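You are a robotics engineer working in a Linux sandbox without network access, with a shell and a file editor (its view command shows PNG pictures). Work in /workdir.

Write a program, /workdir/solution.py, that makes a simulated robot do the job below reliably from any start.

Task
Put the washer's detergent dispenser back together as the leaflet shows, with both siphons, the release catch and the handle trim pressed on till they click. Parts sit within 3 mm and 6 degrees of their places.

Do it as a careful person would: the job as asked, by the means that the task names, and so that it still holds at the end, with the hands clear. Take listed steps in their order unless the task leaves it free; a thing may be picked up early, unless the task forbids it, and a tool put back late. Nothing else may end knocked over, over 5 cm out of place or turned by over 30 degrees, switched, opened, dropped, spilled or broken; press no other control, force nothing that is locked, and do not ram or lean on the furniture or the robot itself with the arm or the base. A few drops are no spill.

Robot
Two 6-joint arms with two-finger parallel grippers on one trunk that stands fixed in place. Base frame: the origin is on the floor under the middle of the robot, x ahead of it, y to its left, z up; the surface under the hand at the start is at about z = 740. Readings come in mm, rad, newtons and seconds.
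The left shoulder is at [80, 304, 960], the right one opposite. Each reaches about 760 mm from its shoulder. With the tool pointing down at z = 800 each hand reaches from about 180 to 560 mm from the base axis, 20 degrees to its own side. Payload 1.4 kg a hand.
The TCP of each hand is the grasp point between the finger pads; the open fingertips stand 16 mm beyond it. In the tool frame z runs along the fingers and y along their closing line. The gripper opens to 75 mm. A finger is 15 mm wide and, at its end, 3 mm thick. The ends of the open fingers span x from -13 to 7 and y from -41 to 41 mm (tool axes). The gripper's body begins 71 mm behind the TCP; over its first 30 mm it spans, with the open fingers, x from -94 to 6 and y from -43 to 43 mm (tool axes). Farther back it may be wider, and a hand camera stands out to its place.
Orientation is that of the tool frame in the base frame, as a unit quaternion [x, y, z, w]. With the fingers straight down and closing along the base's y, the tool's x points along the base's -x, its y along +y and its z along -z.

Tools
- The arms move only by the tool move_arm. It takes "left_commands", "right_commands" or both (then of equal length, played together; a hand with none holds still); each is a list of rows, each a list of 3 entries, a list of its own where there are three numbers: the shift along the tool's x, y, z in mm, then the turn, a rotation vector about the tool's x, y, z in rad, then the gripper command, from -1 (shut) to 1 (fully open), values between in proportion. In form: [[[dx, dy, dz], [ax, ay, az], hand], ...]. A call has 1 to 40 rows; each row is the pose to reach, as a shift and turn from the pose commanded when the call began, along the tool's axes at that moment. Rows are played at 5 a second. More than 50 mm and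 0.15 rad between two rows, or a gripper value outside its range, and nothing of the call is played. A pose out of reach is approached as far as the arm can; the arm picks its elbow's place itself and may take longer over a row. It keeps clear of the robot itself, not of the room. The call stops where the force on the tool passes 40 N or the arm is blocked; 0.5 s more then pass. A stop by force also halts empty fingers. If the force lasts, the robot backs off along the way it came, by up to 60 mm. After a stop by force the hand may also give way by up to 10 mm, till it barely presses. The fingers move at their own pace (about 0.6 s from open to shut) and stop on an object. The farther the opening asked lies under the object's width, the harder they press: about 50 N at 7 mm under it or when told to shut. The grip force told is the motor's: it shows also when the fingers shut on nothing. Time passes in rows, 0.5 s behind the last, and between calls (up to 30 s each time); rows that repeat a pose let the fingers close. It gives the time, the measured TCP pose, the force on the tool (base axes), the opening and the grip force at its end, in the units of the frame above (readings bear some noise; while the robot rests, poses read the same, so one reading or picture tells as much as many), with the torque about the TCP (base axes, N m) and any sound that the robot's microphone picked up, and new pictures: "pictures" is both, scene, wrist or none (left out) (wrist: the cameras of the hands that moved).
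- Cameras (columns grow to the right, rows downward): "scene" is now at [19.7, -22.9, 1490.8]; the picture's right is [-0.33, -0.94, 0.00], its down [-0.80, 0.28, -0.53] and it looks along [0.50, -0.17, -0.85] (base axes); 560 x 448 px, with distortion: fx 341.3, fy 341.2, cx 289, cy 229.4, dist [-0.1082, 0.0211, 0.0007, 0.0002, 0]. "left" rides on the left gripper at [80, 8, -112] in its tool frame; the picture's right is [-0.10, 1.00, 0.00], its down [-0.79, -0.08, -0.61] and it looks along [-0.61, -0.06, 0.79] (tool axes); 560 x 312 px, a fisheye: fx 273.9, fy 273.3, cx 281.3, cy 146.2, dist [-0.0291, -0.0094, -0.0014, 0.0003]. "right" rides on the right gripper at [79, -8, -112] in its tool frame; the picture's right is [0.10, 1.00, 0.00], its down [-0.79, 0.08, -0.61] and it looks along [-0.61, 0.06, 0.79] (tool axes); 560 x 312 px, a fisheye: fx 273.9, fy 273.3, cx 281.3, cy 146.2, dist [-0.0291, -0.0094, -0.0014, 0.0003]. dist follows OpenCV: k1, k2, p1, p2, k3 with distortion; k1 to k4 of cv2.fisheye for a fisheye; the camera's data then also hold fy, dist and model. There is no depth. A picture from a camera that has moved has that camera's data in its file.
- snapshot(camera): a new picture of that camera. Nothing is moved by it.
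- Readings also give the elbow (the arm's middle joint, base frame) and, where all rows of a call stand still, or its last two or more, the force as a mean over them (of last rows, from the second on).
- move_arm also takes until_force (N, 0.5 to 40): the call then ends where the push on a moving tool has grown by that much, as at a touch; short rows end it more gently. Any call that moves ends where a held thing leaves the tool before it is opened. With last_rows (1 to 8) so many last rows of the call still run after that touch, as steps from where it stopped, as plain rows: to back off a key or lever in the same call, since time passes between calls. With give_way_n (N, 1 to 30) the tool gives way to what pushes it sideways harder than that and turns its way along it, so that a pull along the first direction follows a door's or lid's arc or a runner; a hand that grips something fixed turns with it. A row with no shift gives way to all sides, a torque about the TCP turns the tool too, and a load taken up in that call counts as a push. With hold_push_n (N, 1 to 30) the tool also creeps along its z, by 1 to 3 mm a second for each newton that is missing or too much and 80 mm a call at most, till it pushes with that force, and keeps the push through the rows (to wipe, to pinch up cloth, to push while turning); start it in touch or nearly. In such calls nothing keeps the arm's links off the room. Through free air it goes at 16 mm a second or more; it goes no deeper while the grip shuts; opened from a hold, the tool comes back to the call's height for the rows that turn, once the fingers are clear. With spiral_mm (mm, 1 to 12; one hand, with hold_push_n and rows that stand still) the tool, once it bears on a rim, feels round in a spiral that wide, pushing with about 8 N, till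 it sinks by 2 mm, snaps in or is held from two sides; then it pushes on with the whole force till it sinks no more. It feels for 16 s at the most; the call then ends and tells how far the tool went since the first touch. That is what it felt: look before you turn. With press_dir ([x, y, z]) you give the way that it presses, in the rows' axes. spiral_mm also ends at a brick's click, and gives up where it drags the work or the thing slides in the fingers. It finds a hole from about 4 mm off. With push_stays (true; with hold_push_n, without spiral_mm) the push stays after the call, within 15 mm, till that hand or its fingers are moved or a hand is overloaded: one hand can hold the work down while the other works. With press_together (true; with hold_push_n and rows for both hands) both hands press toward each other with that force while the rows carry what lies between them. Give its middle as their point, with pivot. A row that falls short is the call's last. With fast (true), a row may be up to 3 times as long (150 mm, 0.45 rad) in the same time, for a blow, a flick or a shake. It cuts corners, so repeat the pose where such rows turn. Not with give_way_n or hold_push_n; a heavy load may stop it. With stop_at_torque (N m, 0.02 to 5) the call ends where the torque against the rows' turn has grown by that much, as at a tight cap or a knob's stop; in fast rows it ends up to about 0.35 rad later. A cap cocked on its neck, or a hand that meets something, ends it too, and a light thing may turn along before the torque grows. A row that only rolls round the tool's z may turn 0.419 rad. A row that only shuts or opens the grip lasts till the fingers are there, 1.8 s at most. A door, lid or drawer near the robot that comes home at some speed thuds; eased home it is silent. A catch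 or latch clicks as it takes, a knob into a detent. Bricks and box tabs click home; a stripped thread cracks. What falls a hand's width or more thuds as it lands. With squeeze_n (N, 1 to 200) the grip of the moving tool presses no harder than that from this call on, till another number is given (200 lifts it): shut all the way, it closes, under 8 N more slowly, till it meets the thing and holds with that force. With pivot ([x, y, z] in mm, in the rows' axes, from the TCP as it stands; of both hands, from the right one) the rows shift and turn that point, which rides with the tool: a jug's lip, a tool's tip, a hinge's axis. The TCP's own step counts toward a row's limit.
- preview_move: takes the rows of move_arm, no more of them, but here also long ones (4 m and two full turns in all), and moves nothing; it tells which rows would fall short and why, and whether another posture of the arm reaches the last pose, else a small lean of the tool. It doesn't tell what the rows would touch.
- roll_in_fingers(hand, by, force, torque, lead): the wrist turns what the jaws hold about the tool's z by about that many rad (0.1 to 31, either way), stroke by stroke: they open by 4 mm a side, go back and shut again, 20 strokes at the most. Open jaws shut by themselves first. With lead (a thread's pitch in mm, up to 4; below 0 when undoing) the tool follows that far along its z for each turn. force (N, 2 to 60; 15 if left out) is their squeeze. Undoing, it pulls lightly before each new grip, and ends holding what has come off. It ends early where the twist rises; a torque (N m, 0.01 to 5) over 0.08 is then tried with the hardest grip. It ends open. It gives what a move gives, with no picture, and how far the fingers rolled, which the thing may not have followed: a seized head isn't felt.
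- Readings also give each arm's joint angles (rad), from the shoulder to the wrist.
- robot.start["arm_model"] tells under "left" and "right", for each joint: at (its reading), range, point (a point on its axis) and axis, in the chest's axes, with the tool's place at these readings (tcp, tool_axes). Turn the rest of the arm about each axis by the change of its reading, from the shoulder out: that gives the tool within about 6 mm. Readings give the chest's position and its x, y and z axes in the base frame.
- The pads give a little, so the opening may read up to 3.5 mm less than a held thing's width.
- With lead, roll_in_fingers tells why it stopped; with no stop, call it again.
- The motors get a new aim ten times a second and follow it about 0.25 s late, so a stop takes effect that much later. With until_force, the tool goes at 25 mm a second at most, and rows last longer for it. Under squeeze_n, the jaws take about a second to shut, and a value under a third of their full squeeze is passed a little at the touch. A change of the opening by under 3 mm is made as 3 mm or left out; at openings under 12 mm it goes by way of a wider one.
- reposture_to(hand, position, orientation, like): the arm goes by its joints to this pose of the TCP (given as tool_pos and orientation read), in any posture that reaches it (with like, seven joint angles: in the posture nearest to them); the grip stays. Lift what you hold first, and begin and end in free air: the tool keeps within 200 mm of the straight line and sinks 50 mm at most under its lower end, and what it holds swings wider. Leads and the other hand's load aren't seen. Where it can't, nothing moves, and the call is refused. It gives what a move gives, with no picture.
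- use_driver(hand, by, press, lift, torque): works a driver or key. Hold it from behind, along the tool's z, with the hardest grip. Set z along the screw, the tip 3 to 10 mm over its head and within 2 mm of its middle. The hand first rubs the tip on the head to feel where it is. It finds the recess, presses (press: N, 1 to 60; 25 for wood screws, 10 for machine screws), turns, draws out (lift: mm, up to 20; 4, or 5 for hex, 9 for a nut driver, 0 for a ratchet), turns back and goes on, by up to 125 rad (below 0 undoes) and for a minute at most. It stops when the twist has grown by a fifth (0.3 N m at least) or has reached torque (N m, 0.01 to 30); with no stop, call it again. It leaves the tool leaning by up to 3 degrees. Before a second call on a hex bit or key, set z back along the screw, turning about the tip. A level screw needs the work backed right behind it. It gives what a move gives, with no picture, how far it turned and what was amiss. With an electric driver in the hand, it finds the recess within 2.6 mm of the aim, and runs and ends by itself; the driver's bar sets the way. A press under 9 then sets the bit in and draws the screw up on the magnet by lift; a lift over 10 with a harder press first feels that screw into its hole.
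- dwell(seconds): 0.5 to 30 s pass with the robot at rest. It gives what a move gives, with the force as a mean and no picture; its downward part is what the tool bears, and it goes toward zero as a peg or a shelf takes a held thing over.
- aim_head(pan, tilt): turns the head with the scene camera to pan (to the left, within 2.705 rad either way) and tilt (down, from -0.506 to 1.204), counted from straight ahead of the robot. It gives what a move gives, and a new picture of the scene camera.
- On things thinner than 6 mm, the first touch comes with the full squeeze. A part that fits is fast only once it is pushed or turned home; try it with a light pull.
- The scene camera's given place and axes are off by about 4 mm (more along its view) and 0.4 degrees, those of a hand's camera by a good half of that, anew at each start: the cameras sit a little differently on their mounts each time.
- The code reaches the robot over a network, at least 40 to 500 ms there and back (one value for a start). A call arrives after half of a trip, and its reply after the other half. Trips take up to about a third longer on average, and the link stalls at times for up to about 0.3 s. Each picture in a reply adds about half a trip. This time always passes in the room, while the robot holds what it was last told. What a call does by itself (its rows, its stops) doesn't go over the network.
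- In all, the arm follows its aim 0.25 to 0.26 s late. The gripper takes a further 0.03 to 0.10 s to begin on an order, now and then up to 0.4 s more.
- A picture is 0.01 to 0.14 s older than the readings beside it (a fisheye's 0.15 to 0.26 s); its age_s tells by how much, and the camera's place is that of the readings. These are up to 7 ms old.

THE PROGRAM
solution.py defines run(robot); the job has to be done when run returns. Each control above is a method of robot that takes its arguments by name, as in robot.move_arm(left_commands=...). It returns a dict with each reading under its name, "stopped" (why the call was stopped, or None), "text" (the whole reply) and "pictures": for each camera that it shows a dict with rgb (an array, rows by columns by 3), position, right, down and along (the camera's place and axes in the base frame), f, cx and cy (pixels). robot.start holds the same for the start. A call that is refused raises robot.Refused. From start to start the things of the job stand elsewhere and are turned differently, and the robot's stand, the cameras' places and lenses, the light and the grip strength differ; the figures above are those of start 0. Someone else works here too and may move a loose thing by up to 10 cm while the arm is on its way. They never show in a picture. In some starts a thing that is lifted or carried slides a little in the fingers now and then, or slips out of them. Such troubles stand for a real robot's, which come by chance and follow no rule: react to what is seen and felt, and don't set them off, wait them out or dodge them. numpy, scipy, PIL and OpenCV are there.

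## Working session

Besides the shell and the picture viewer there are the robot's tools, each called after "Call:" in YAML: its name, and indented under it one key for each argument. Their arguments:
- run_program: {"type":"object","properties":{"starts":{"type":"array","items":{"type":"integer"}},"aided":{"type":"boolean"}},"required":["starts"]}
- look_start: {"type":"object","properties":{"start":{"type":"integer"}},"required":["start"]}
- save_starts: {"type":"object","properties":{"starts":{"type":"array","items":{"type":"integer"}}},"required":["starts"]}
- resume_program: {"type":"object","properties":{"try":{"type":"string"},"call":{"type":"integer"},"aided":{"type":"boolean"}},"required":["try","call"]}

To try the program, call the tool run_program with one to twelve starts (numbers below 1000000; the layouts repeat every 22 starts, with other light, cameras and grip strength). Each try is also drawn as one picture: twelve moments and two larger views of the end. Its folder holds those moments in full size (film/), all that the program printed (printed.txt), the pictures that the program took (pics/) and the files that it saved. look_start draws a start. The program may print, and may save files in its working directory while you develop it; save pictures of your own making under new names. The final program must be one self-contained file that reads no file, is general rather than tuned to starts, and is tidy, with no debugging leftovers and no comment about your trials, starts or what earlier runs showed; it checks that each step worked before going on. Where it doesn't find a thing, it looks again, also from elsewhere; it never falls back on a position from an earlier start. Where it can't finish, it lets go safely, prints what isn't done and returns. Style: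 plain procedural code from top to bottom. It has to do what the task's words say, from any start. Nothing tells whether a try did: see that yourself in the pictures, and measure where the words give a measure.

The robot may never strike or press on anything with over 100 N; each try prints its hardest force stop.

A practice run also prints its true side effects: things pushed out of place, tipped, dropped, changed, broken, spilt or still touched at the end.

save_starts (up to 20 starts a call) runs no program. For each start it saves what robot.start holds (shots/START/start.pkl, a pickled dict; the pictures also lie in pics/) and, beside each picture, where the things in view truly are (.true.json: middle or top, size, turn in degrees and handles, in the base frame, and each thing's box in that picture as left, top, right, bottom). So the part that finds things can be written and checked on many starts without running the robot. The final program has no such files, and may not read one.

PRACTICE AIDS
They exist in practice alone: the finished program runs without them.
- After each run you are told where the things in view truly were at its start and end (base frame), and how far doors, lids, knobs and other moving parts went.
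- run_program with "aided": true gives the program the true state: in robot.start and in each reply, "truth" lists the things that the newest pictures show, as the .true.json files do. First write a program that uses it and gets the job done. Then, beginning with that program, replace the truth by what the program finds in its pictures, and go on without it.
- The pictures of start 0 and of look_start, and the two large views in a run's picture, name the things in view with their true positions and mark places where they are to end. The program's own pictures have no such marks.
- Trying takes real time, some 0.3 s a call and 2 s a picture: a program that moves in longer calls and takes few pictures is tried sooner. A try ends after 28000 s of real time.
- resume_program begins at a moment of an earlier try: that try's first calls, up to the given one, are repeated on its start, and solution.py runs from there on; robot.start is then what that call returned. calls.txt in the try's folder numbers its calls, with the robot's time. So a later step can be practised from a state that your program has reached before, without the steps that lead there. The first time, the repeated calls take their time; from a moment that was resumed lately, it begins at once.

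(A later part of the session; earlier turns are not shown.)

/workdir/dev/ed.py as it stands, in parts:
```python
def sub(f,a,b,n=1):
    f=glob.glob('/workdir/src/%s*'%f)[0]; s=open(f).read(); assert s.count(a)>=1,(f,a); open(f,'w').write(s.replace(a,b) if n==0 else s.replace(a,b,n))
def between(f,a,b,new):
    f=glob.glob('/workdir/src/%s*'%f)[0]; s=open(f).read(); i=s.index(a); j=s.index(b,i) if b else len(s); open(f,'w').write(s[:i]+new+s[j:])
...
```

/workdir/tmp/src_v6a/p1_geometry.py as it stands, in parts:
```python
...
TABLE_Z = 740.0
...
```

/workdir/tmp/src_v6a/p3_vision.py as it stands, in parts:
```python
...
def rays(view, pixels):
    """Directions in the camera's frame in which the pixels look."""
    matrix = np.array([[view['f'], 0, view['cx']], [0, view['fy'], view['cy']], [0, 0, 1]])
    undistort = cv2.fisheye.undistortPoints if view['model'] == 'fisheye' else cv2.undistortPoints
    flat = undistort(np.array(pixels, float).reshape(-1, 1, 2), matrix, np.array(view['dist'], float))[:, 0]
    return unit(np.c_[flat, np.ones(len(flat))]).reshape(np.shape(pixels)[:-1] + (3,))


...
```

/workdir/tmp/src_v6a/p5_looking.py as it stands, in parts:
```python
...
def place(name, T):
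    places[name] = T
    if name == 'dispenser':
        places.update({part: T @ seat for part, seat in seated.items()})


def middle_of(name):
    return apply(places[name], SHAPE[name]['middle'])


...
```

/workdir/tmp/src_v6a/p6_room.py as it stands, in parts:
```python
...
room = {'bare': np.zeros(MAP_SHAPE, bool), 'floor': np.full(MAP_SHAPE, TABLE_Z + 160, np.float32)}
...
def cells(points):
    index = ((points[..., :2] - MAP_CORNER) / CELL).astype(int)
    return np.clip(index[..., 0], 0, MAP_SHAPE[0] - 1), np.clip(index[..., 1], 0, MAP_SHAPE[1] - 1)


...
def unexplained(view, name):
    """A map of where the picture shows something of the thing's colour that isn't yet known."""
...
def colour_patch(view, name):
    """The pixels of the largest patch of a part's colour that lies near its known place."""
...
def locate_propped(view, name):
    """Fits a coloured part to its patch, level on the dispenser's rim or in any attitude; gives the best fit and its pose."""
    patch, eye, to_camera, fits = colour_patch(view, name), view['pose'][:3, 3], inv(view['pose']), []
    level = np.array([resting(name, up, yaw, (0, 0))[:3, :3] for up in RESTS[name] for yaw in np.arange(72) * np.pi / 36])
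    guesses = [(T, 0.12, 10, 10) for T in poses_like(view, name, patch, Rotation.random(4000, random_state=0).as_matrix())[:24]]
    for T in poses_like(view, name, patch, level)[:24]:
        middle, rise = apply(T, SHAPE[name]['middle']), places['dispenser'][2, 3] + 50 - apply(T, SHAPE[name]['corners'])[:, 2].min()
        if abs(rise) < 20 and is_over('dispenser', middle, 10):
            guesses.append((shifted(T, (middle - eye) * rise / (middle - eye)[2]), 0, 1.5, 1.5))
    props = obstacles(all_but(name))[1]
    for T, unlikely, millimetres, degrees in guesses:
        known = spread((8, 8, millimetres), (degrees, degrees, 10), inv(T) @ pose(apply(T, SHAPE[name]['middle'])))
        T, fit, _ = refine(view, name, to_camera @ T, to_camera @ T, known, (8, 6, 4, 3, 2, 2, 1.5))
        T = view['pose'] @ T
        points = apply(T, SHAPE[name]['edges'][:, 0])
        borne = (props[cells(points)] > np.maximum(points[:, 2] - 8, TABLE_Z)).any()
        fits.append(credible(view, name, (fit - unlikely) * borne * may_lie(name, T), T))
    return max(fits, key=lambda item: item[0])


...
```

```bash
cd /workdir && sed -n 1,300p src/p8*.py
```

```text
# ---------------------------------------------------------------- getting about

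def bulk_of(hand):
    """Points all round the hand and what it holds, in the tool's frame."""
    state = hands[hand]
    load = [apply(state['held'], footprint(state['load']))] if state['load'] else []
    return np.concatenate([finger_points(max(state['opening'], state['width'])), BODY_POINTS] + load)


def raised(hand, T, lift):
    """A pose about that much higher, drawn in and leaned as far as the arm needs."""
    if lift <= 0:
        return T
    q = joints_for(hand, shifted(T, Z * lift))[0]
    q += max(0, 0.6 - q[2]) * np.array([0, -0.5, 1, -0.5, 0, 0])
    return tool_for(hand, np.clip(q, JOINT_LOW + 0.08, JOINT_HIGH - 0.08))


def route(hand, start, end, lowest):
    """The lowest way between two poses that clears everything, and by how much it does."""
    points, load = bulk_of(hand), hands[hand]['load']
    top, best = obstacles(all_but(load, *(seated if load == 'dispenser' else ())))[1], (-np.inf, [])
    for level in np.arange(lowest, 220, 32):
        first, last = (raised(hand, T, TABLE_Z + level - apply(true_pose_at(hand, T), points)[:, 2].min()) for T in (start, end))
        across = arc(hand, first, last)
        clear = headroom(apply(np.array([true_pose_at(hand, T) for T in across]), points), top).min()
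        if clear > best[0]:
            best = clear, (arc(hand, start, first) if first is not start else []) + across + (arc(hand, last, end) if last is not end else [])
        if clear > 25:
            break
    return best


def park_pose(hand):
    return pose((190, 440 * SIDE[hand], 1000), DOWN)


def has_lost(hand):
    """Whether the thing that the hand took up has left its fingers."""
    state = hands[hand]
    return bool(state['load']) and state['width'] < max(1.0, state['gripped'] - 4)


def go_to(robot, hand, end, pictures='none'):
    """Takes the hand through the free air to a pose as its motors read it, higher up if it is held up on the way."""
    state = hands[hand]
    for lowest in (35, 130):
        start = state['aim']
        clear, path = route(hand, start, end, lowest)
        for swing in (0, -0.5, 0.5) if clear < 15 else ():
            via = turned(pose(arm_base(hand) + (270, 0, 0), DOWN), Z * swing, arm_base(hand))
            there, back = route(hand, start, via, lowest), route(hand, via, end, lowest)
            if min(there[0], back[0]) > clear + 5:
                clear, path = min(there[0], back[0]), there[1] + back[1]
        LOG('tight route', clear) if clear < 15 else None  # DEV
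        reply = play(robot, hand, path + [end] * 2, pictures)
        if not state['short'] or has_lost(hand) or np.linalg.norm((state['read'] - end)[:3, 3]) < 25:
            break
    return reply


def park(robot, hand):
    if np.linalg.norm((hands[hand]['aim'] - park_pose(hand))[:3, 3]) > 15:
        go_to(robot, hand, park_pose(hand))


def travel(robot, hand, target):
    """Takes the tool to a true pose in free air, with the other arm out of the way; gives the view from there."""
    park(robot, OTHER[hand])
    return hand_view(robot, hand, go_to(robot, hand, shifted(reading_for(hand, target), Z * 4), 'wrist'))


def step_to(robot, hand, target, pace=10.0):
    return hand_view(robot, hand, slide(robot, hand, target, pace, 'wrist'))


def come_again(robot, hand, end):
    """Backs off and comes down to a commanded pose always the same way, so that the joints' friction cancels out."""
    aim = hands[hand]['aim']
    aside = unit(np.cross(Z, end[:3, 3] - arm_base(hand)))
    clear = shifted(aim, Z * max(0, end[2, 3] + 3 - aim[2, 3]))
    top, halfway = shifted(end, Z * 13 - 3 * aside * np.sign(aside @ places['dispenser'][:3, 1])), shifted(end, Z * 6)
    path = line(hand, aim, clear, 12) + line(hand, clear, top, 12) + [top] + line(hand, top, halfway, 5) + line(hand, halfway, end, 5) + [end]
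    return hand_view(robot, hand, play(robot, hand, path, 'wrist'))


# ---------------------------------------------------------------- looking closely

looked_along = {}  # the lines of sight that were tried on a thing since it was last moved


def viewpoints(hand, target, distance, unseen=()):
    """Tool poses from which the hand's camera has a point in sight, with their lines of sight and a cost."""
    camera = hands[hand]['camera']
    ray = camera[:3, :3] @ (0, -np.sin(12 * DEG), np.cos(12 * DEG))
    R = postures(hand, target, (-15, 0, 15, 30, 45), (-20, 0, 20), (-90, -45, 0, 45, 90))
    far = np.repeat(distance + np.array([0, 40, 90, 150, 230]), len(R))
    R = np.tile(R, (5, 1, 1))
    sight = R @ ray
    T = pose(target - sight * far[:, None] - R @ camera[:3, 3], R)
    clear = headroom(apply(T, np.concatenate([finger_points(75), BODY_POINTS])), obstacles(places)[1]) > 28
    hidden = headroom(target - sight[:, None] * np.arange(10, 160, 4)[:, None], obstacles(all_but(*unseen))[0]) < 5
    cost = arm_cost(hand, T, 0) + far / 150 + 2 * hidden + 1.5 * (1 + sight[:, 2])
    usable = clear & np.isfinite(cost)
    return T[usable], sight[usable], cost[usable]


def look_from(robot, hand, T):
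    hands[hand]['opening'] = 75.0
    view = travel(robot, hand, T)
    see_landmarks(view)
    return view


def calibrate(robot, hand):
    """Looks at the dispenser and the slotted rest from several postures to learn the errors of the arm's joints."""
    visited = []
    while hands[hand]['looks'] < 5 and len(visited) < 7:
        rest_is_near = 'rest' in places and np.linalg.norm(middle_of('rest') - arm_base(hand)) < 720
        name = 'rest' if len(visited) in (2, 3) and rest_is_near else 'dispenser'
        poses, _, cost = viewpoints(hand, middle_of(name), 220, [name, *PARTS])
        if not len(poses):
            visited.append(np.full(6, 9.0))
            continue
        joints = joints_for(hand, poses)[0]
        novelty = np.min([np.linalg.norm((joints - q) * (2, 2, 1, 1, 1.5, 0.7), axis=1) for q in visited], 0) if visited else 0
        k = np.argmin(cost - 1.5 * np.minimum(novelty, 1.3))
        visited.append(joints[k])
        view = look_from(robot, hand, poses[k])
        LOG('calib', hand, name, hands[hand]['looks'], places[name][:3, 3], hands[hand]['drift'][:6] / DEG, hands[hand]['drift'][6:])  # DEV
        SHOW(view, 'calib')  # DEV


def mouth_shows(view, name):
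    """Whether the end of a part that faces the camera is the one with the hole; gives that and whether it was taken to be."""
    T, height = inv(view['pose']) @ places[name], SHAPE[name]['size'][2]
    end = height * (inv(T)[2, 3] > height / 2)
    spots = [(r * np.cos(a), r * np.sin(a), end) for a in np.arange(16) * np.pi / 8 for r in (1, 2.5, 3.5, 4.5, 5.2)]
    dark, middling, bright = np.percentile(sample(view['colour'].sum(2), project(view, apply(T, spots))), (8, 50, 92))
    LOG('mouth', name, end, '%.2f' % ((bright - dark) / middling))  # DEV
    return bright - dark > 0.6 * middling, end == 0


def is_over_dispenser(name):
    x, y, _ = apply(inv(places['dispenser']), middle_of(name)) if name in PARTS and 'dispenser' in places else np.full(3, np.inf)
    return abs(x) < 78 and -112 < y < 95


def recognise(view, name):
    """Finds a loose thing near its known place, however it lies; gives how well it fits and its pose."""
    if is_over_dispenser(name) or is_propped(name, places[name]):
        fit = see(view, name, 10, (-8, 0, 8), 4)
        if credible(view, name, fit, places[name])[0] > 0.62 and may_lie(name, places[name]):
            return fit, places[name]
    found = [credible(view, name, *locate(view, name, [middle_of(name)], 25, [places[name][2, :3]]))]
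    if found[0][0] < 0.85:
        spots = [middle_of(name)] + [spot for spot in likely_spots(view, name)[:3] if np.linalg.norm(spot - middle_of(name)) < 160]
        found.append(credible(view, name, *locate(view, name, spots[:1 if found[0][0] > 0.7 else 4], 30, RESTS[name])))
    fit, T = found[-1] if found[-1][0] > found[0][0] + 0.08 else found[0]
    if fit < 0.8 and name in HUES and len(colour_patch(view, name)):
        found.append(locate_propped(view, name))
    elif fit < 0.8 and name == 'front panel':
        askew, better, _ = best_fit(view, name, [T], pose(apply(T, SHAPE[name]['middle'])), 10, 8, 8)
        found.append((better - 0.1, askew))
    return found[-1] if found[-1][0] > fit + 0.08 else (fit, T)


def inspect(robot, name, rounds=3):
    """Has a close look at how a loose thing lies; gives whether it was there."""
    hand = min(hands, key=lambda hand: np.linalg.norm(middle_of(name) - arm_base(hand)))
    calibrate(robot, hand)
    poses, sight, cost = viewpoints(hand, middle_of(name), 150 if SHAPE[name]['size'].max() < 150 else 215, [name])
    along = np.abs(sight @ places[name][:3, 2 if name in HOLLOW else 1])
    if name in HOLLOW or name in PLATES:
        cost += 6 * np.clip(0.6 - along, 0, 1)
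    elif name == 'front panel' and places[name][2, 2] > 0.9:
        cost += 6 * np.clip(along - 0.2, 0, 1)  # to see on which side its hooks are
    for _ in range(min(2, len(poses))):
        k = np.argmin(cost + 1.5 * sum(sight @ earlier > 0.85 for earlier in looked_along.setdefault(name, [])))
        looked_along[name].append(sight[k])
        view, before = look_from(robot, hand, poses[k]), places[name]
        fit, T = recognise(view, name)
        LOG('inspect', name, hand, '%.2f' % fit, apply(T, SHAPE[name]['middle']), T[2, :3])  # DEV
        if fit < 0.62:
            SHOW(view, 'unseen')  # DEV
            continue
        place(name, T)
        SHOW(view, 'inspect')  # DEV
        if name == 'dispenser':
            see(view, name, 8, (0,), 2)
        if is_over_dispenser(name):
            return True
        if name in HOLLOW:
            hollow, expected = mouth_shows(view, name)
            if hollow != expected:
                place(name, T @ pose(Z * SHAPE[name]['size'][2], turn(X * np.pi)))
        settle(name)
        moved = np.linalg.norm(middle_of(name) - apply(before, SHAPE[name]['middle']))
        if rounds > 1 and (moved > 35 or abs(T[:3, 2] @ before[:3, 2]) < 0.87):
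            looked_along[name].clear()
            return inspect(robot, name, rounds - 1)
        for other in all_but(name, 'leaflet', 'dispenser', 'rest', *seated):
            if np.linalg.norm(middle_of(other) - middle_of(name)) < 60 + SHAPE[other]['size'].max() / 2:
                see(view, other, 14, (-5, 0, 5), 2, 0.7)
                settle(other)
        return True
    return False


def survey(robot, names):
    """Looks over the table for things, with the head's camera first and then with those of the hands."""
    for hand in hands:
        park(robot, hand)
    for name in names + list(seated) * ('dispenser' in names):
        places.pop(name, None)
    for pan in (0, 0.45, -0.45):
        if any(name not in places for name in names):
            view = make_view(robot.aim_head(pan=pan, tilt=0.98)['pictures']['scene'])
            see_table(view)
            see_room(view, [name for name in names if name not in places])
            SHOW(view, 'survey')  # DEV
    for x, y in ((330, -200), (560, -200), (450, -480), (330, 200), (560, 200), (450, 450)):
        hand, missing = 'left' if y > 0 else 'right', [name for name in names if name not in places and name != 'leaflet']
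        poses, _, cost = viewpoints(hand, np.array((x, y, TABLE_Z)), 300) if missing and not hands[hand]['load'] else ((), (), ())
        if len(poses):
            view = look_from(robot, hand, poses[cost.argmin()])
            see_room(view, missing)
            SHOW(view, 'sweep')  # DEV


def find(robot, name):
    """Finds out how a loose thing lies now; gives whether it was found."""
    found = False
    for attempt in range(4):
        if attempt or name not in places:
            survey(robot, [name])
        if name not in places:
            if not ruled_out:
                break
            ruled_out.clear()
        elif inspect(robot, name):
            found = True
            break
        elif attempt:
            ruled_out.append(middle_of(name))
    ruled_out.clear()
    return found


# ---------------------------------------------------------------- handling

def pick(robot, move):
    """Takes a thing up as planned, steering by the hand's camera; gives whether it is in the hand."""
    hand, name = move['hand'], move['name']
    state, anchor = hands[hand], places[name]
    calibrate(robot, hand)
    state['opening'], back = move['opening'], unit(Z - (anchor @ move['pick'])[:3, 2])
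    view = travel(robot, hand, shifted(anchor @ move['pick'], back * 45))
    see_landmarks(view)
    for k in range(5):
        last = places[name]
        place(name, anchor)
        fit = see(view, name, 12 if k == 0 else 8, (-6, 0, 6) if k == 0 else (0,), 1, 0.4)
        if fit <= 0.4:
            place(name, last)
        target = within_reach(hand, places[name] @ move['pick'])
        LOG('  pick %.2f' % fit, fmt(inv(tool(hand)) @ target), 'anchor', (places[name] - anchor)[:3, 3])  # DEV
        SHOW(view, 'pick')  # DEV
        if fit < (0.45, 0.2, 0, 0, 0)[k]:
            slide(robot, hand, shifted(tool(hand), Z * 30))
            return False
        off = (target - tool(hand))[:3, 3]
        if k == 4 or (k > 1 and np.linalg.norm(off[:2]) < 1.8 and abs(off[2]) < 1.2):
            break
        view = step_to(robot, hand, shifted(target, back * 18 * (k == 0)), 10 - 3 * k) if k < 2 else come_again(robot, hand, lag(hand) @ target)
    if np.ptp(apply(places[name], SHAPE[name]['corners'])[:, 2]) < 8:
        touch_down(robot, hand, 3)
    set_jaws(robot, hand, 0)
    looked_along.pop(name, None)
    seen = inv(tool(hand)) @ places[name]
    axes = turn(aligning((seen @ move['held'])[:3, 1], Y)) @ seen[:3, :3]
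    grip = pose(apply(seen, move['point']) * (1, 0, 1) - axes @ move['point'], axes)
    state.update(load=name, grip=grip, held=grip, gripped=state['width'], origin=places[name])
    LOG('  shut', state['width'], fmt(grip @ move['held']))  # DEV
    landmarks.pop('rest' if name in PLATES else name, None)
    if abs(state['width'] - move['width']) < 3.5 and not has_lost(hand):
        view = step_to(robot, hand, shifted(tool(hand), Z * (PARTS[name][1] + 15 if is_over_dispenser(name) else 40)))
        if not has_lost(hand):
            fit = see_load(view, just_taken=True)
            LOG('  lifted %.2f' % fit, state['width'], fmt(state['held'] @ move['held']))  # DEV
            SHOW(view, 'lifted')  # DEV
            return True
        place(name, state['origin'])
    let_go(robot, hand, move['opening'] - state['width'])
    return False


def drag(robot, name):
    """Draws a thing that is hard to take over the table with the shut fingertips; gives whether there was a way to try."""
    plan = plan_dragging(name)
```

```bash
cd /workdir && sed -n 301,600p src/p8*.py; cat src/p9*.py
```

```text
    if plan is None:
        return False
    hand, touch, way = plan
    calibrate(robot, hand)
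    hands[hand]['opening'] = 0.0
    view = travel(robot, hand, shifted(places[name] @ touch, Z * 35))
    for height in (18, 6):
        fit = see(view, name, 12, (-6, 0, 6), 1, 0.4)
        LOG('  drag %.2f' % fit, fmt(inv(tool(hand)) @ places[name] @ touch))  # DEV
        SHOW(view, 'drag')  # DEV
        if fit < 0.3 and height > 10:
            return True
        view = step_to(robot, hand, shifted(within_reach(hand, places[name] @ touch), Z * height), 7)
    SHOW(view, 'drag')  # DEV
    touch_down(robot, hand, 5)
    bear(robot, hand, -Z * 3)
    SHOW(hand_view(robot, hand, {}), 'drag')  # DEV
    slide(robot, hand, shifted(tool(hand), way), 7)
    SHOW(hand_view(robot, hand, {}), 'drag')  # DEV
    play(robot, hand, line(hand, hands[hand]['aim'], shifted(hands[hand]['read'], Z * 45), 10))
    place(name, shifted(places[name], way))
    looked_along.pop(name, None)
    return True


def let_go(robot, hand, gap):
    """Opens the fingers by a gap and draws the hand straight up; gives the view from there."""
    state = hands[hand]
    set_jaws(robot, hand, min(state['width'] + gap + 1.5, 75))
    state['load'] = None
    return step_to(robot, hand, shifted(tool(hand), Z * 45))


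def put_down(robot, hand, goal, gap):
    """Stands the held thing on the table at a pose."""
    state = hands[hand]
    name = state['load']
    if not has_lost(hand):
        view = travel(robot, hand, shifted(goal, Z * 30) @ inv(state['held']))
    if not has_lost(hand):
        fit = see_load(view)
        LOG('  over spot %.2f' % fit, state['width'], fmt(state['held'] @ inv(state['grip'])))  # DEV
        SHOW(view, 'over')  # DEV
        slide(robot, hand, shifted(goal, Z * 16) @ inv(state['held']))
        slide(robot, hand, shifted(goal, Z * 4) @ inv(state['held']), 4)
        touch_down(robot, hand, 6)
        LOG('  down', fmt(inv(goal) @ tool(hand) @ state['held']))  # DEV
        place(name, tool(hand) @ state['held'])
        level = state['read'][2, 3]
        lower(robot, hand, -4)
        # A thin plate stays upright best when it is let go just clear of the table.
        for _ in range(4 * (name in PLATES)):
            if state['read'][2, 3] < level + 1.5:
                lower(robot, hand, -2)
    LOG('LOST', name, state['width']) if has_lost(hand) else None  # DEV
    view = let_go(robot, hand, gap)
    SHOW(view, 'put')  # DEV
    settle(name)


# ---------------------------------------------------------------- fitting

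OFFSET_STEP = 0.25
OFFSETS = (np.moveaxis(np.indices((73, 73)), 0, -1) - 36) * OFFSET_STEP


def off_seat(hand, seat):
    """How far the held part is from its seat, along the dispenser's axes."""
    return (inv(places['dispenser']) @ tool(hand) @ hands[hand]['held'] - seat)[:3, 3]


def tool_over(hand, seat, offset):
    return places['dispenser'] @ shifted(seat, offset) @ inv(hands[hand]['held'])


def finger_room(hand, seat):
    """How far the fingers stay above everything when the part is home as it sits in the hand now."""
    state, T = hands[hand], tool_over(hand, seat, (0, 0, 0))
    clear = headroom(apply(T, finger_points(state['width'] + 3)), heights(all_but(state['load'])))
    LOG('    finger room', clear, arm_cost(hand, T, 0)) if clear < 0 else None  # DEV
    return clear if np.isfinite(arm_cost(hand, T, 0)) else -np.inf


def see_dispenser(view, reach):
    """Measures the dispenser, and by its panel once that is on, as the trim goes there; gives whether it is in its place."""
    fit = see(view, 'dispenser', reach, (-3, 0, 3) if reach > 4 else (0,), 2)
    if fit <= 0.5 and reach < 14:
        fit = see(view, 'dispenser', 14, (-4, 0, 4), 2)
    if 'front panel' in seated and see(view, 'front panel', 6, (0,), 1, 0.65) > 0.65:
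        place('dispenser', places['front panel'] @ inv(seated['front panel']))
        fit += 0.3
    view['fit'] = fit  # DEV
    return fit > 0.5


def see_both(view, seat, reach=4.0):
    """Measures the held part and the dispenser; gives whether both are still there."""
    hand = view['hand']
    if has_lost(hand):
        return False
    found = see_dispenser(view, reach)
    fit = see_load(view, off_seat(hand, seat)[2] > PARTS[hands[hand]['load']][1] - 4)
    LOG('  ins %.2f %.2f' % (view['fit'], fit), off_seat(hand, seat), to_step(inv(places['dispenser'] @ seat) @ tool(hand) @ hands[hand]['held'])[3:] / DEG, 'hand', hands[hand]['width'], fmt(hands[hand]['held'] @ inv(hands[hand]['grip'])))  # DEV
    SHOW(view, 'ins')  # DEV
    return found


def likeliest_spot(landings, sunk, error, sight, play):
    """Where the guide most likely is, given where the part came down so far and where it sank.

    Pictures err mostly along the line of sight, so an error in the guide's height also tells of one sideways.
    """
    away = OFFSETS - 0.7 * np.clip(error, -4, 4) * sight[:2] / max(sight[2], 60)
    along, across = away @ unit(sight[:2]), away @ unit(np.cross(Z, sight)[:2])
    odds = sum(share / (a * b) * np.exp(-0.5 * ((along / a) ** 2 + (across / b) ** 2)) for share, a, b in ((0.8, 1.9, 1.0), (0.2, 3.5, 2.5)))
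    for landing, sank in zip(landings, sunk):
        slips_in = 0.01 + 0.92 / (1 + np.exp(5 * (np.linalg.norm((OFFSETS - landing[:2]) / play, axis=-1) - 1)))
        odds = odds * (slips_in if sank else 1 - slips_in)
    odds = cv2.GaussianBlur(odds, (0, 0), sigmaX=0.7 * play[1] / OFFSET_STEP, sigmaY=0.7 * play[0] / OFFSET_STEP)
    return OFFSETS[np.unravel_index(odds.argmax(), odds.shape)]


def seek(robot, hand, seat, view):
    """Taps the part lightly on its guide, spot by spot, till it sinks onto it; gives whether it did."""
    state = hands[hand]
    _, entry, play = PARTS[state['load']]
    landings, spot, level, tries, drop = [], np.zeros(2), entry - 2.0, 0, 0.55 * min(entry, 8)
    while len(landings) < 30:
        if not see_both(view, seat) or finger_room(hand, seat) < -3 - 0.3 * entry:
            break
        hover, trim, tries = off_seat(hand, seat), lag(hand), tries + 1
        if tries > 3 or (np.linalg.norm(hover[:2] - spot) < 0.3 + 0.4 * tries + 0.6 * bool(landings) and hover[2] < max(level, entry) + 8):
            lower(robot, hand, hover[2] - level + 5)
            if level - 5.5 < off_seat(hand, seat)[2] < level - 1 + 3 * (not landings):
                lower(robot, hand, 4)
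            landed = off_seat(hand, seat)
            LOG('  tap', spot, landed, 'level %.1f' % level)  # DEV
            if landed[2] < level - drop:
                return True
            landings.append((hover + landed) / 2 * (1, 1, 0) + Z * landed[2])
            tops = np.array(landings)[:, 2]
            top = np.median(tops[tops > tops.max() - 2.5])
            sight = (inv(places['dispenser']) @ view['pose'])[:3, 3] - seat[:3, 3] - Z * entry
            level, tries = max(top, entry - 2 - len(landings)), 0
            spot = likeliest_spot(landings, tops < level - drop, (top - entry) * (top > entry - 3.5), sight, play)
        view = come_again(robot, hand, trim @ tool_over(hand, seat, (*spot, max(level, entry) + 5)))
    return False


def press(robot, hand, most, travel_left):
    """Presses straight down, harder and harder and with a little sway, till it clicks or gives way; then eases off."""
    state = hands[hand]
    start, first, aside = state['aim'], state['read'][:3, 3], np.zeros(3)
    for k, newtons in enumerate(np.arange(5, most + 6, 2.5)):
        if heard['click']:
            break
        sway = 1.5 * np.array([np.cos(2.4 * k), np.sin(2.4 * k), 0])
        felt = bear(robot, hand, aside + sway - Z * newtons)
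        aside += 0.5 * (felt + sway) * (1, 1, 0)
        moved = state['read'][:3, 3] - first
        LOG('  press %.0f' % newtons, felt, moved, heard['click'])  # DEV
        if state['short'] or felt[2] > most or -moved[2] > travel_left + 0.25 * newtons or np.linalg.norm(moved[:2]) > 8:
            break
    if not state['short']:
        eased = shifted(start, state['read'][:3, 3] - first)
        play(robot, hand, line(hand, state['aim'], eased, 8) + [eased] * 2)


def insert(robot, hand, seat):
    """Brings the held part down its guide in the dispenser; gives whether it got there."""
    name, entry = hands[hand]['load'], PARTS[hands[hand]['load']][1]
    standoff = -Y * 6 * (name == 'front panel')
    for attempt in range(2):
        view = travel(robot, hand, tool_over(hand, seat, standoff + Z * (entry + 25)))
        see_landmarks(view)
        if see_both(view, seat, 14):
            break
        if has_lost(hand) or attempt:
            return False
        survey(robot, ['dispenser'])
        if 'dispenser' not in places or finger_room(hand, seat) == -np.inf:
            return False
    landmarks.pop('dispenser', None)
    heard['click'] = False
    if seek(robot, hand, seat, step_to(robot, hand, tool_over(hand, seat, standoff + Z * (entry + 5)))):
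        slide(robot, hand, shifted(tool(hand), -places['dispenser'][:3, 2] * off_seat(hand, seat)[2]), 4)
        touch_down(robot, hand, 4)
        if off_seat(hand, seat)[2] > 4.5 and finger_room(hand, seat) > 0:
            press(robot, hand, 8, off_seat(hand, seat)[2])
            touch_down(robot, hand, 3)
        see_both(hand_view(robot, hand, {}), seat)
        off = off_seat(hand, seat)
        if not has_lost(hand) and off[2] < max(5, 0.5 * entry) and np.linalg.norm(off[:2]) < 6:
            lower(robot, hand, -5)
            twist = to_step(inv(places['dispenser'] @ seat) @ places[name])[5]
            if name == 'release catch' and abs(twist) > 1.5 * DEG:
                LOG('  untwist', twist / DEG)  # DEV
                slide(robot, hand, turned(tool(hand), -Z * twist, middle_of(name)))
            return True
    slide(robot, hand, shifted(tool(hand), Z * max(10, entry + 20 - off_seat(hand, seat)[2])), 6)
    return False


def press_on_top(robot, hand, name, seat):
    """Presses a part that sits on its guide home with the shut fingertips."""
    set_jaws(robot, hand, 0)
    axes, view = tool(hand)[:3, :3], hand_view(robot, hand, {})
    tip = axes @ (1.5 - np.clip(40 * axes[2, 0], -4, 4), 0, 16)
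    for height in (20, 8, 8):
        see_dispenser(view, 6)
        target = pose(apply(places['dispenser'] @ seat, Z * (SHAPE[name]['size'][2] + height)) - tip, axes)
        view = come_again(robot, hand, lag(hand) @ target)
    SHOW(view, 'top')  # DEV
    touch_down(robot, hand, 6)
    press(robot, hand, 33, 3)
    lower(robot, hand, -5)
    return step_to(robot, hand, shifted(tool(hand), Z * 50))


def see_on_seat(view, name, seat):
    """Looks for a part on its seat, then above it and askew; gives how well it fits and whether it is home."""
    home = places['dispenser'] @ seat
    set_screens(view, name)
    frame = pose(apply(home, SHAPE[name]['middle']))
    T, fit, _ = best_fit(view, name, [home], frame, 5, (1.7, 1.7, 1), (0.4, 0.4, 5))
    for lift in np.arange(3, PARTS[name][1] + 4, 6) if fit < 0.75 else ():
        other, better, _ = best_fit(view, name, [shifted(home, Z * lift)], frame, 8, (3, 3, 3), (4, 4, 6))
        if better > max(fit + 0.2, 0.6):
            T, fit = other, better - 0.1
    place(name, T)
    off = to_step(inv(home) @ T)
    LOG('  home? %s %.2f' % (name, fit), fmt(to_pose(off)))  # DEV
    SHOW(view, 'home')  # DEV
    return fit, np.linalg.norm(off[:2]) < 5.5 and off[2] < 3.5 and np.linalg.norm(off[3:]) < 6 * DEG


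def sits_home(robot, hand, view, name, seat):
    """Whether the part is seen on its seat, in this view or else in others; its place is noted as it is seen."""
    poses, sight, cost = viewpoints(hand, apply(places['dispenser'] @ seat, SHAPE[name]['middle']), 170, [name, 'dispenser'])
    for attempt in range(3):
        fit, home = see_on_seat(view, name, seat) if see_dispenser(view, 8) else (0, False)
        if (home and fit > 0.55 - 0.1 * attempt) or (attempt and fit > 0.6) or attempt == 2 or not len(poses):
            return home and fit > 0.3
        k = cost.argmin()
        cost += 2 * (sight @ sight[k] > 0.85)
        view = look_from(robot, hand, poses[k])


def make_fast(robot, hand, seat, gap):
    """Lets go of the part in its guide and sees to it that it is home; gives whether it is."""
    name = hands[hand]['load']
    place(name, places['dispenser'] @ seat)
    view = let_go(robot, hand, gap)
    if name not in CLICKING:
        return sits_home(robot, hand, view, name, seat)
    for _ in range(3):
        if not heard['click']:
            view = press_on_top(robot, hand, name, seat)
    if see_dispenser(view, 8):
        see_on_seat(view, name, seat)
    return heard['click']


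# ---------------------------------------------------------------- the job

THINGS = ['leaflet', 'dispenser', 'front panel', 'rest', 'gel flap', 'bleach baffle', 'softener cover', 'release catch',
          'blue siphon', 'green siphon', 'handle trim']


def carry_out(robot, move):
    """Picks a thing up and puts it down or in, as planned."""
    globals()['MOVE'] = move  # DEV
    hand, name = move['hand'], move['name']
    if not pick(robot, move):
        return
    if not move['home']:
        put_down(robot, hand, move['goal'], move['gap'])
    elif not insert(robot, hand, move['goal']):
        LOG('PUT BACK', name)  # DEV
        put_down(robot, hand, *plan_laying_by(hand))
    elif make_fast(robot, hand, move['goal'], move['gap']):
        seated[name] = move['goal']
        place('dispenser', places['dispenser'])
        LOG('SEATED', name, 'clicked', heard['click'], 't=%.0f' % NOW[0])  # DEV


def move_aside(robot, name, cells_wanted, body):
    move = plan_part(name, body, cells_wanted) if find(robot, name) else None
    if move:
        carry_out(robot, move)
    return move is not None


def arrange_dispenser(robot, worth):
    """Stands the dispenser where the hands can best work on it, if that is worth so much; gives whether anything was moved."""
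    moved = False
    for _ in range(8):
        move = plan_dispenser(worth) if 'dispenser' in places else None
        if move is None:
            break
        site = ground_under(apply(move['goal'], DISPENSER_GROUND))
        in_way = [name for name in in_the_way(site) if not is_over_dispenser(name)]
        if not in_way:
            carry_out(robot, move)
            find(robot, 'dispenser')
            worth = max(worth, 1.5)
        elif not move_aside(robot, in_way[0], site, move['goal']):
            break
        moved = True
    return moved


def fit_part(robot, name):
    """Brings a part home, making room first where it has to; gives whether it is home."""
    for _ in range(12):
        if name in seated or not find(robot, name) or not ('dispenser' in places or find(robot, 'dispenser')):
            break
        move = plan_part(name, places['dispenser'])
        if move:
            carry_out(robot, move)
            continue
        needed = room_to_take_plates()
        in_way = [other for other in in_the_way(needed) if other not in PLATES] if name in PLATES else []
        if not (move_aside(robot, in_way[0], needed, places['dispenser']) if in_way else arrange_dispenser(robot, 5)):
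            break
    return name in seated


def check_all(robot):
    """Looks whether the cover and the plates have stayed on their seats; those that haven't count as loose again."""
    hand = min(hands, key=lambda hand: np.linalg.norm(middle_of('dispenser') - arm_base(hand)))
    poses, _, cost = viewpoints(hand, middle_of('dispenser'), 215, ['dispenser', *PARTS])
    for name in [name for name in seated if name in HUES and name not in CLICKING and len(poses)]:
        if not sits_home(robot, hand, look_from(robot, hand, poses[cost.argmin()]), name, seated[name]):
            del seated[name]


def run(robot):
    wake(robot)
    survey(robot, THINGS)
    if 'dispenser' in places:
        arrange_dispenser(robot, 0)
    if 'dispenser' in places and all(fit_part(robot, name) for name in PARTS):
        check_all(robot)
        for name in PARTS:
            fit_part(robot, name)
    for hand in hands:
        park(robot, hand)
    undone = [name for name in PARTS if name not in seated]
    print('Not fitted: ' + ', '.join(undone) if undone else 'The dispenser is together.')
    LOG('t=%.0f' % NOW[0], '\n' + '.' * 2500)  # DEV
```

```bash
cd /workdir && cat dev/ed.py; echo ----; cat tmp/r5.py; echo ----; cat tmp/r6.py; echo ----; cat tmp/r7.py; echo ----; cat dev/build.sh; echo ---; cat dev/log.py; nproc
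```

```text
def sub(f,a,b,n=1):
    f=glob.glob('/workdir/src/%s*'%f)[0]; s=open(f).read(); assert s.count(a)>=1,(f,a); open(f,'w').write(s.replace(a,b) if n==0 else s.replace(a,b,n))
def between(f,a,b,new):
    f=glob.glob('/workdir/src/%s*'%f)[0]; s=open(f).read(); i=s.index(a); j=s.index(b,i) if b else len(s); open(f,'w').write(s[:i]+new+s[j:])
import glob
----
import sys,zlib,time; A=sys.argv; __name__='x'; exec(open('/workdir/dev/view.py').read())
import re
# credibility of all accepted inspections
tot=0
for d in sorted(glob.glob('/workdir/runs/02[78]_*')):
    if not glob.glob(d+'/views.pkl'): continue
    txt=open(d+'/printed.txt',errors='replace').read(); V=views(d.split('/')[-1])
    for m in re.finditer(r'inspect (.*?) (left|right) ([\d.]+) .*\n#(\d+) ',txt):
        n,f,i=m.group(1),float(m.group(3)),int(m.group(4))
        if f<0.62 or V[i]['tag']!='inspect': continue
        v=revive(V[i]); set_screens(v,n); c=credible(v,n,1,places[n])[0]; tot+=1; ml=may_lie(n,places[n]); pr=is_propped(n,places[n])
        if c<0.97 or not ml or pr: print(d[-12:],i,n,f,'cred %.2f'%c,'' if ml else 'NOLIE','PROP' if pr else '')
print(tot)
----
import sys,zlib,time; A=sys.argv; __name__='x'; exec(open('/workdir/dev/view.py').read())
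ims=[]; cache={}
for c in A[1:]:
    s,i,n=c.split(':'); i=int(i); n=named(n)
    if s not in cache: cache={s:views(s.replace('_','_start'))}
    V=cache[s]; v=revive(V[i]); room.update(pickle.loads(zlib.decompress(V[i]['room']))); t0=time.time()
    f,T=recognise(v,n); places[n]=T
    t=[t for t in V[min(i+3,len(V)-1)]['truth'] if t['name']==n]
    cost=picking_costs(n,obstacles(all_but(n)))[0].min()
    print(c,'%.2f'%f,middle_of(n).round(),'tilt %.0f'%np.degrees(np.arccos(T[2,2])),'PROP' if is_propped(n,T) else '','pick %.1f'%cost,'true',[(x['centre'],x['tilt']) for x in t],'%.0fs'%(time.time()-t0))
    ims.append(show(v,[n],250,c,False,False,40))
cv2.imwrite('/workdir/tmp/v.png',tile(ims,7))
----
import sys,zlib,time; A=sys.argv; __name__='x'; exec(open('/workdir/dev/view.py').read())
ims=[]
for c in A[1:]:
    s,i,n=c.split(':'); i=int(i); n=named(n); V=views(s.replace('_','_start')); v=revive(V[i]); p=colour_patch(v,n)
    ims.append(show(v,[n],440,c,False,True)); v['rgb']=v['rgb'].copy(); v['rgb'][p[:,1],p[:,0]]=(255,0,255); ims.append(show(v,[n],440,c,False,True))
cv2.imwrite('/workdir/tmp/v.png',tile(ims,4))
----
#!/bin/bash
# dev build (with logging); "final" strips the DEV lines
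cd /workdir
if [ "$1" = final ]; then cat src/p*.py | grep -v '# DEV$' > solution.py; else cat src/p*.py dev/log.py "$@" > solution.py; fi
python -c "import ast;ast.parse(open('solution.py').read())"; python -m pyflakes solution.py 2>/dev/null | head; wc -l solution.py
---
import pickle,time
np.set_printoptions(precision=1,suppress=True,linewidth=170)
def LOG(*a): print(*a,flush=True)
def fmt(T): e=to_step(T); return '%s%s'%(e[:3].round(1),(e[3:]/DEG).round(1))
def lean_of(T): return np.degrees(np.arccos(np.clip(-T[2,2],-1,1)))*(1 if T[2,0]<=0 else -1)
def describe(m):
    if m is None: return 'NO MOVE'
    n=m['name']; a=places[n]@m['pick']; g=(places['dispenser']@m['goal'] if m['home'] else m['goal']); b=g@m['held']
    return '%s w%d+%d lean %d->%d skew %d roll %d->%d m %.2f %.2f to %s up %s yaw %d gap %d'%(m['hand'],m['width'],m['opening']-m['width'],lean_of(a),lean_of(b),np.degrees(np.linalg.norm(to_step(inv(m['pick'])@m['held'])[3:])),
        joints_for(m['hand'],a)[0][5]/DEG,joints_for(m['hand'],b)[0][5]/DEG,joints_for(m['hand'],a)[1],joints_for(m['hand'],b)[1],'SEAT' if m['home'] else g[:2,3].round(),g[2,:3].round(),np.degrees(np.arctan2(g[1,1],g[0,1])),m['gap'])
SHOTS=[]; TRUTH=[]; NOW=[0]
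def SAID(hand,r):
    keep=[l for l in r['text'].split('\n') if l and not l.startswith(('left_','right_','chest','head pan','time:','left joints','right joints','Picture','picture'))]
    t=' | '.join(keep).replace('the force on the tool changed by as much as was asked; the commanded pose now lies on the row\'s line, as far along as the tool got','touch')
    if r['stopped'] or 'click' in t or 'heard' in t or 'reach' in t: print('   >>',t[:260],np.array(r[hand+'_force']),'t=%.0f'%r['time'],flush=True)
    NOW[0]=r['time']
    with open('calls.pkl','ab') as f: pickle.dump(dict(hand=hand,time=r['time'],aim=globals().get('SENT'),read=hands[hand]['read'],force=r[hand+'_force'],torque=r[hand+'_ft_torque'],width=hands[hand]['width'],load=hands[hand]['load']),f)
    if r.get('truth'): TRUTH[:]=r['truth']
def SHOW(view,tag):
    import zlib,copy
    d={k:v for k,v in view.items() if k not in('maps','log','colour','screens','gripper')}
    d.update(tag=tag,places=places,truth=TRUTH,hands=hands,seated=seated,landmarks=landmarks,doubt=doubt,time=NOW[0],room=zlib.compress(pickle.dumps(room),1),move=globals().get('MOVE'))
    with open('views.pkl','ab') as f: pickle.dump(d,f)
    print('#%d'%len(SHOTS),end=' '); SHOTS.append(tag)
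def restore(robot):
    import zlib,base64
    d=pickle.loads(zlib.decompress(base64.b64decode(STATE)))
    places.update(d['places']); seated.update(d['seated'])
    for h in hands: hands[h].update(d['hands'][h])
    landmarks.update(d['landmarks']); doubt[:]=d['doubt']; room.update(pickle.loads(zlib.decompress(d['room'])))
    note(robot.start); return d.get('move')
2
```

```bash
cd /workdir && python - <<'E'
exec(open('dev/ed.py').read())
between('p6','def colour_patch','def credible','''def colour_patch(view, name):
    """The pixels of a large patch of a part's colour that lies on the table near its known place."""
    if (name, 'patch') not in view['maps']:
        _, labels, sizes, centres = cv2.connectedComponentsWithStats((unexplained(view, name) > 0.5).astype(np.uint8))
        eye, sight = view['pose'][:3, 3], rays(view, centres[1:]) @ view['pose'][:3, :3].T
        spots, sizes = eye + sight * (TABLE_Z + 30 - eye[2]) / np.minimum(sight[:, 2:], -0.01), sizes[1:, cv2.CC_STAT_AREA]
        away = np.linalg.norm(spots - middle_of(name), axis=1)
        merit = np.minimum(sizes, 2000) / (60 + away) * ((sizes > 150) & (away < 160) & room['table'][cells(spots)])
        view['maps'][name, 'patch'] = np.argwhere((labels > 0) & (labels == np.r_[0, merit].argmax()))[:, ::-1]
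    return view['maps'][name, 'patch']


''')
E
sed -i "s/v=revive(V\[i\]); set_screens/v=revive(V[i]); room.update(pickle.loads(zlib.decompress(V[i]['room']))); set_screens/" tmp/r5.py
sed -i "s/v=revive(V\[i\]); p=colour_patch/v=revive(V[i]); room.update(pickle.loads(zlib.decompress(V[i]['room']))); p=colour_patch/" tmp/r7.py
cat dev/view.py | head -40; dev/build.sh; timeout 550 python tmp/r5.py
```

```text
"""view.py RUN size cols idx[:name[+name]][r]...   r = raw (no overlay); name 'full' = whole picture"""
exec(open('/workdir/dev/off.py').read())
def views(run):
    out=[]; f=open(glob.glob('/workdir/runs/%s*/views.pkl'%run)[0],'rb')
    while True:
        try: out.append(pickle.load(f))
        except EOFError: return out
def revive(d):
    v=make_view(d); v['pose']=d['pose']; places.clear(); places.update(d['places']); seated.clear(); seated.update(d['seated'])
    for h in hands: hands[h].update(d['hands'][h])
    if 'hand' in d: v['gripper']=gripper_screens(hands[d['hand']]['camera'],hands[d['hand']]['width'])
    return v
def named(k): return [n for n in SHAPE if k in n][0]
def show(v,names,size,label,raw=False,full=False,pad=14):
    px=[]
    for n in names:
        set_screens(v,n); px.append(outline(v,n,inv(v['pose'])@places[n])[1:4:2])
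    c=project(v,apply(inv(v['pose'])@places[names[0]],SHAPE[names[0]]['corners'])); W=np.array(v['rgb'].shape[1::-1])
    lo=np.clip(c.min(0)-pad,0,W-20).astype(int); hi=np.clip(c.max(0)+pad,lo+20,W).astype(int)
    if full: lo,hi=np.array([0,0]),W
    sc=min(size/(hi-lo).max(),7)
    im=(255*(v['rgb'][lo[1]:hi[1],lo[0]:hi[0],::-1]/255.)**.65).astype(np.uint8); im=cv2.resize(im,None,fx=sc,fy=sc,interpolation=cv2.INTER_CUBIC)
    for p,b in px*(not raw):
        for u,k in zip(((p-lo+.5)*sc-.5).round().astype(int),b):
            if 0<=u[0]<im.shape[1] and 0<=u[1]<im.shape[0]: im[u[1],u[0]]=(0,255,255) if k else (255,255,0)
    if v['model']=='fisheye': im=im[::-1,::-1].copy()
    cv2.putText(im,label,(2,12),0,.45,(0,255,255),1); return im
if __name__=='__main__':
    V=views(sys.argv[1]); ims=[]
    for a in sys.argv[4:]:
        idx,spec=a.split(':'); raw=spec.endswith('!'); spec=spec.rstrip('!'); full=spec.endswith('*'); pad=45 if spec.endswith('%') else 14; spec=spec.rstrip('*%')
        for i in idx.split(','):
            v=revive(V[int(i)]); ims.append(show(v,[named(k) for k in spec.split('+')],int(sys.argv[2]),'%s %s'%(i,v['tag']),raw,full,pad))
    cv2.imwrite('/workdir/tmp/v.png',tile(ims,int(sys.argv[3])))
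2109 solution.py
027_start200 136 handle trim 0.63 cred 0.45 NOLIE 
027_start211 173 gel flap 0.78 cred 0.67  
027_start211 175 gel flap 0.65 cred 0.91  
028_start220 93 release catch 0.87 cred 1.00  PROP
028_start220 109 release catch 0.86 cred 1.00  PROP
028_start220 125 release catch 0.9 cred 1.00  PROP
028_start231 111 release catch 0.73 cred 0.32  
369
```

```bash
cd /workdir && python - <<'E'
exec(open('dev/ed.py').read())
sub('p6',"rise / (middle - eye)[2]), 0, 1.5, 1.5))","rise / (middle - eye)[2]), 0, 2, 4))")
E
dev/build.sh; history | tail -0; grep -h "inspect" runs/029_start244/printed.txt | head -30; timeout 550 python tmp/r6.py 029_244:66:cover 029_250:172:baffle 028_220:191:baffle 028_220:93:catch
```

```text
2109 solution.py
#5 inspect blue siphon right 0.99 [ 376.8 -111.   749. ] [ 1. -0.  0.]
#12 inspect blue siphon right 0.99 [309.7 -14.4 748.9] [ 1. -0.  0.]
inspect blue siphon right 0.96 [311.5 -13.7 749. ] [ 1. -0.  0.]
#25 inspect blue siphon left 0.91 [473.9 179.7 748.8] [ 1. -0.  0.]
#34 inspect blue siphon left 0.70 [340.2  91.1 757.6] [0. 0. 1.]
inspect release catch right 1.00 [ 430.6 -457.8  751.1] [-0. -0.  1.]
#41 inspect release catch right 0.95 [ 513.4 -247.5  751. ] [-0.  0.  1.]
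inspect handle trim right 0.56 [ 467.7 -340.5  747. ] [0. 0. 1.]
#43 inspect handle trim right 0.22 [ 470.5 -329.8  746.8] [0. 0. 1.]
#45 inspect handle trim right 1.00 [ 383.2 -534.6  747.1] [ 0. -0.  1.]
#52 inspect handle trim right 0.70 [ 338.5 -269.6  747.3] [ 0. -0.  1.]
inspect softener cover right 1.00 [ 378.6 -394.4  753.3] [-0. -0.  1.]
#59 inspect softener cover right 0.58 [ 459.4 -329.3  752.6] [ 0. -0.  1.]
#60 inspect softener cover right 0.00 [ 477.3 -278.1  753. ] [0. 0. 1.]
#62 inspect softener cover right 0.31 [ 458.4 -317.1  751.9] [ 0.6 -0.  -0.8]
#63 inspect softener cover right 0.00 [ 486.6 -359.5  753. ] [0. 0. 1.]
#65 inspect softener cover right 0.90 [ 435.7 -360.5  752.1] [ 0.6 -0.  -0.8]
#66 inspect softener cover right 0.72 [ 440.  -308.7  753.1] [0. 0. 1.]
inspect front panel left 0.88 [658.   52.8 775.1] [-0. -0.  1.]
#75 inspect front panel left 0.58 [623.    2.1 777.2] [-0.  0.  1.]
#76 inspect front panel left 0.55 [624.    1.7 777.1] [0. 0. 1.]
#78 inspect front panel left 0.93 [641.6  48.  775.6] [-0.  0.  1.]
#87 inspect front panel right 0.85 [338.3 -44.9 777.2] [-0. -0.  1.]
inspect gel flap left 0.90 [456.3  27.6 779.4] [ 0. -0.  1.]
#94 inspect gel flap right 0.00 [ 477.6 -212.6  772.5] [-0.  0.  1.]
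#95 inspect gel flap right 0.00 [ 477.4 -212.1  772.5] [0. 0. 1.]
#97 inspect gel flap right 0.95 [508.4 -44.7 748.2] [-0.  1.  0.]
#98 inspect gel flap right 0.90 [508.8 -48.7 748.4] [0. 1. 0.]
inspect front panel right 0.79 [340.1 -45.7 777.1] [-0. -0.  1.]
#106 inspect front panel right 0.39 [ 370.8 -223.   776.9] [ 0. -0.  1.]
029_244:66:cover 0.85 [ 448. -330.  789.] tilt 164 PROP pick inf true [([449.0, -325.0, 804.0], 9)] 5s
029_250:172:baffle 0.69 [341.  21. 804.] tilt 59 PROP pick 0.0 true [([342.0, 17.0, 805.0], 59)] 4s
028_220:191:baffle 0.71 [293. -46. 772.] tilt 0  pick 0.0 true [([292.0, -49.0, 773.0], 0)] 3s
028_220:93:catch 0.85 [ 594. -343.  793.] tilt 1 PROP pick 0.3 true [([589.0, -340.0, 795.0], 0)] 0s
```

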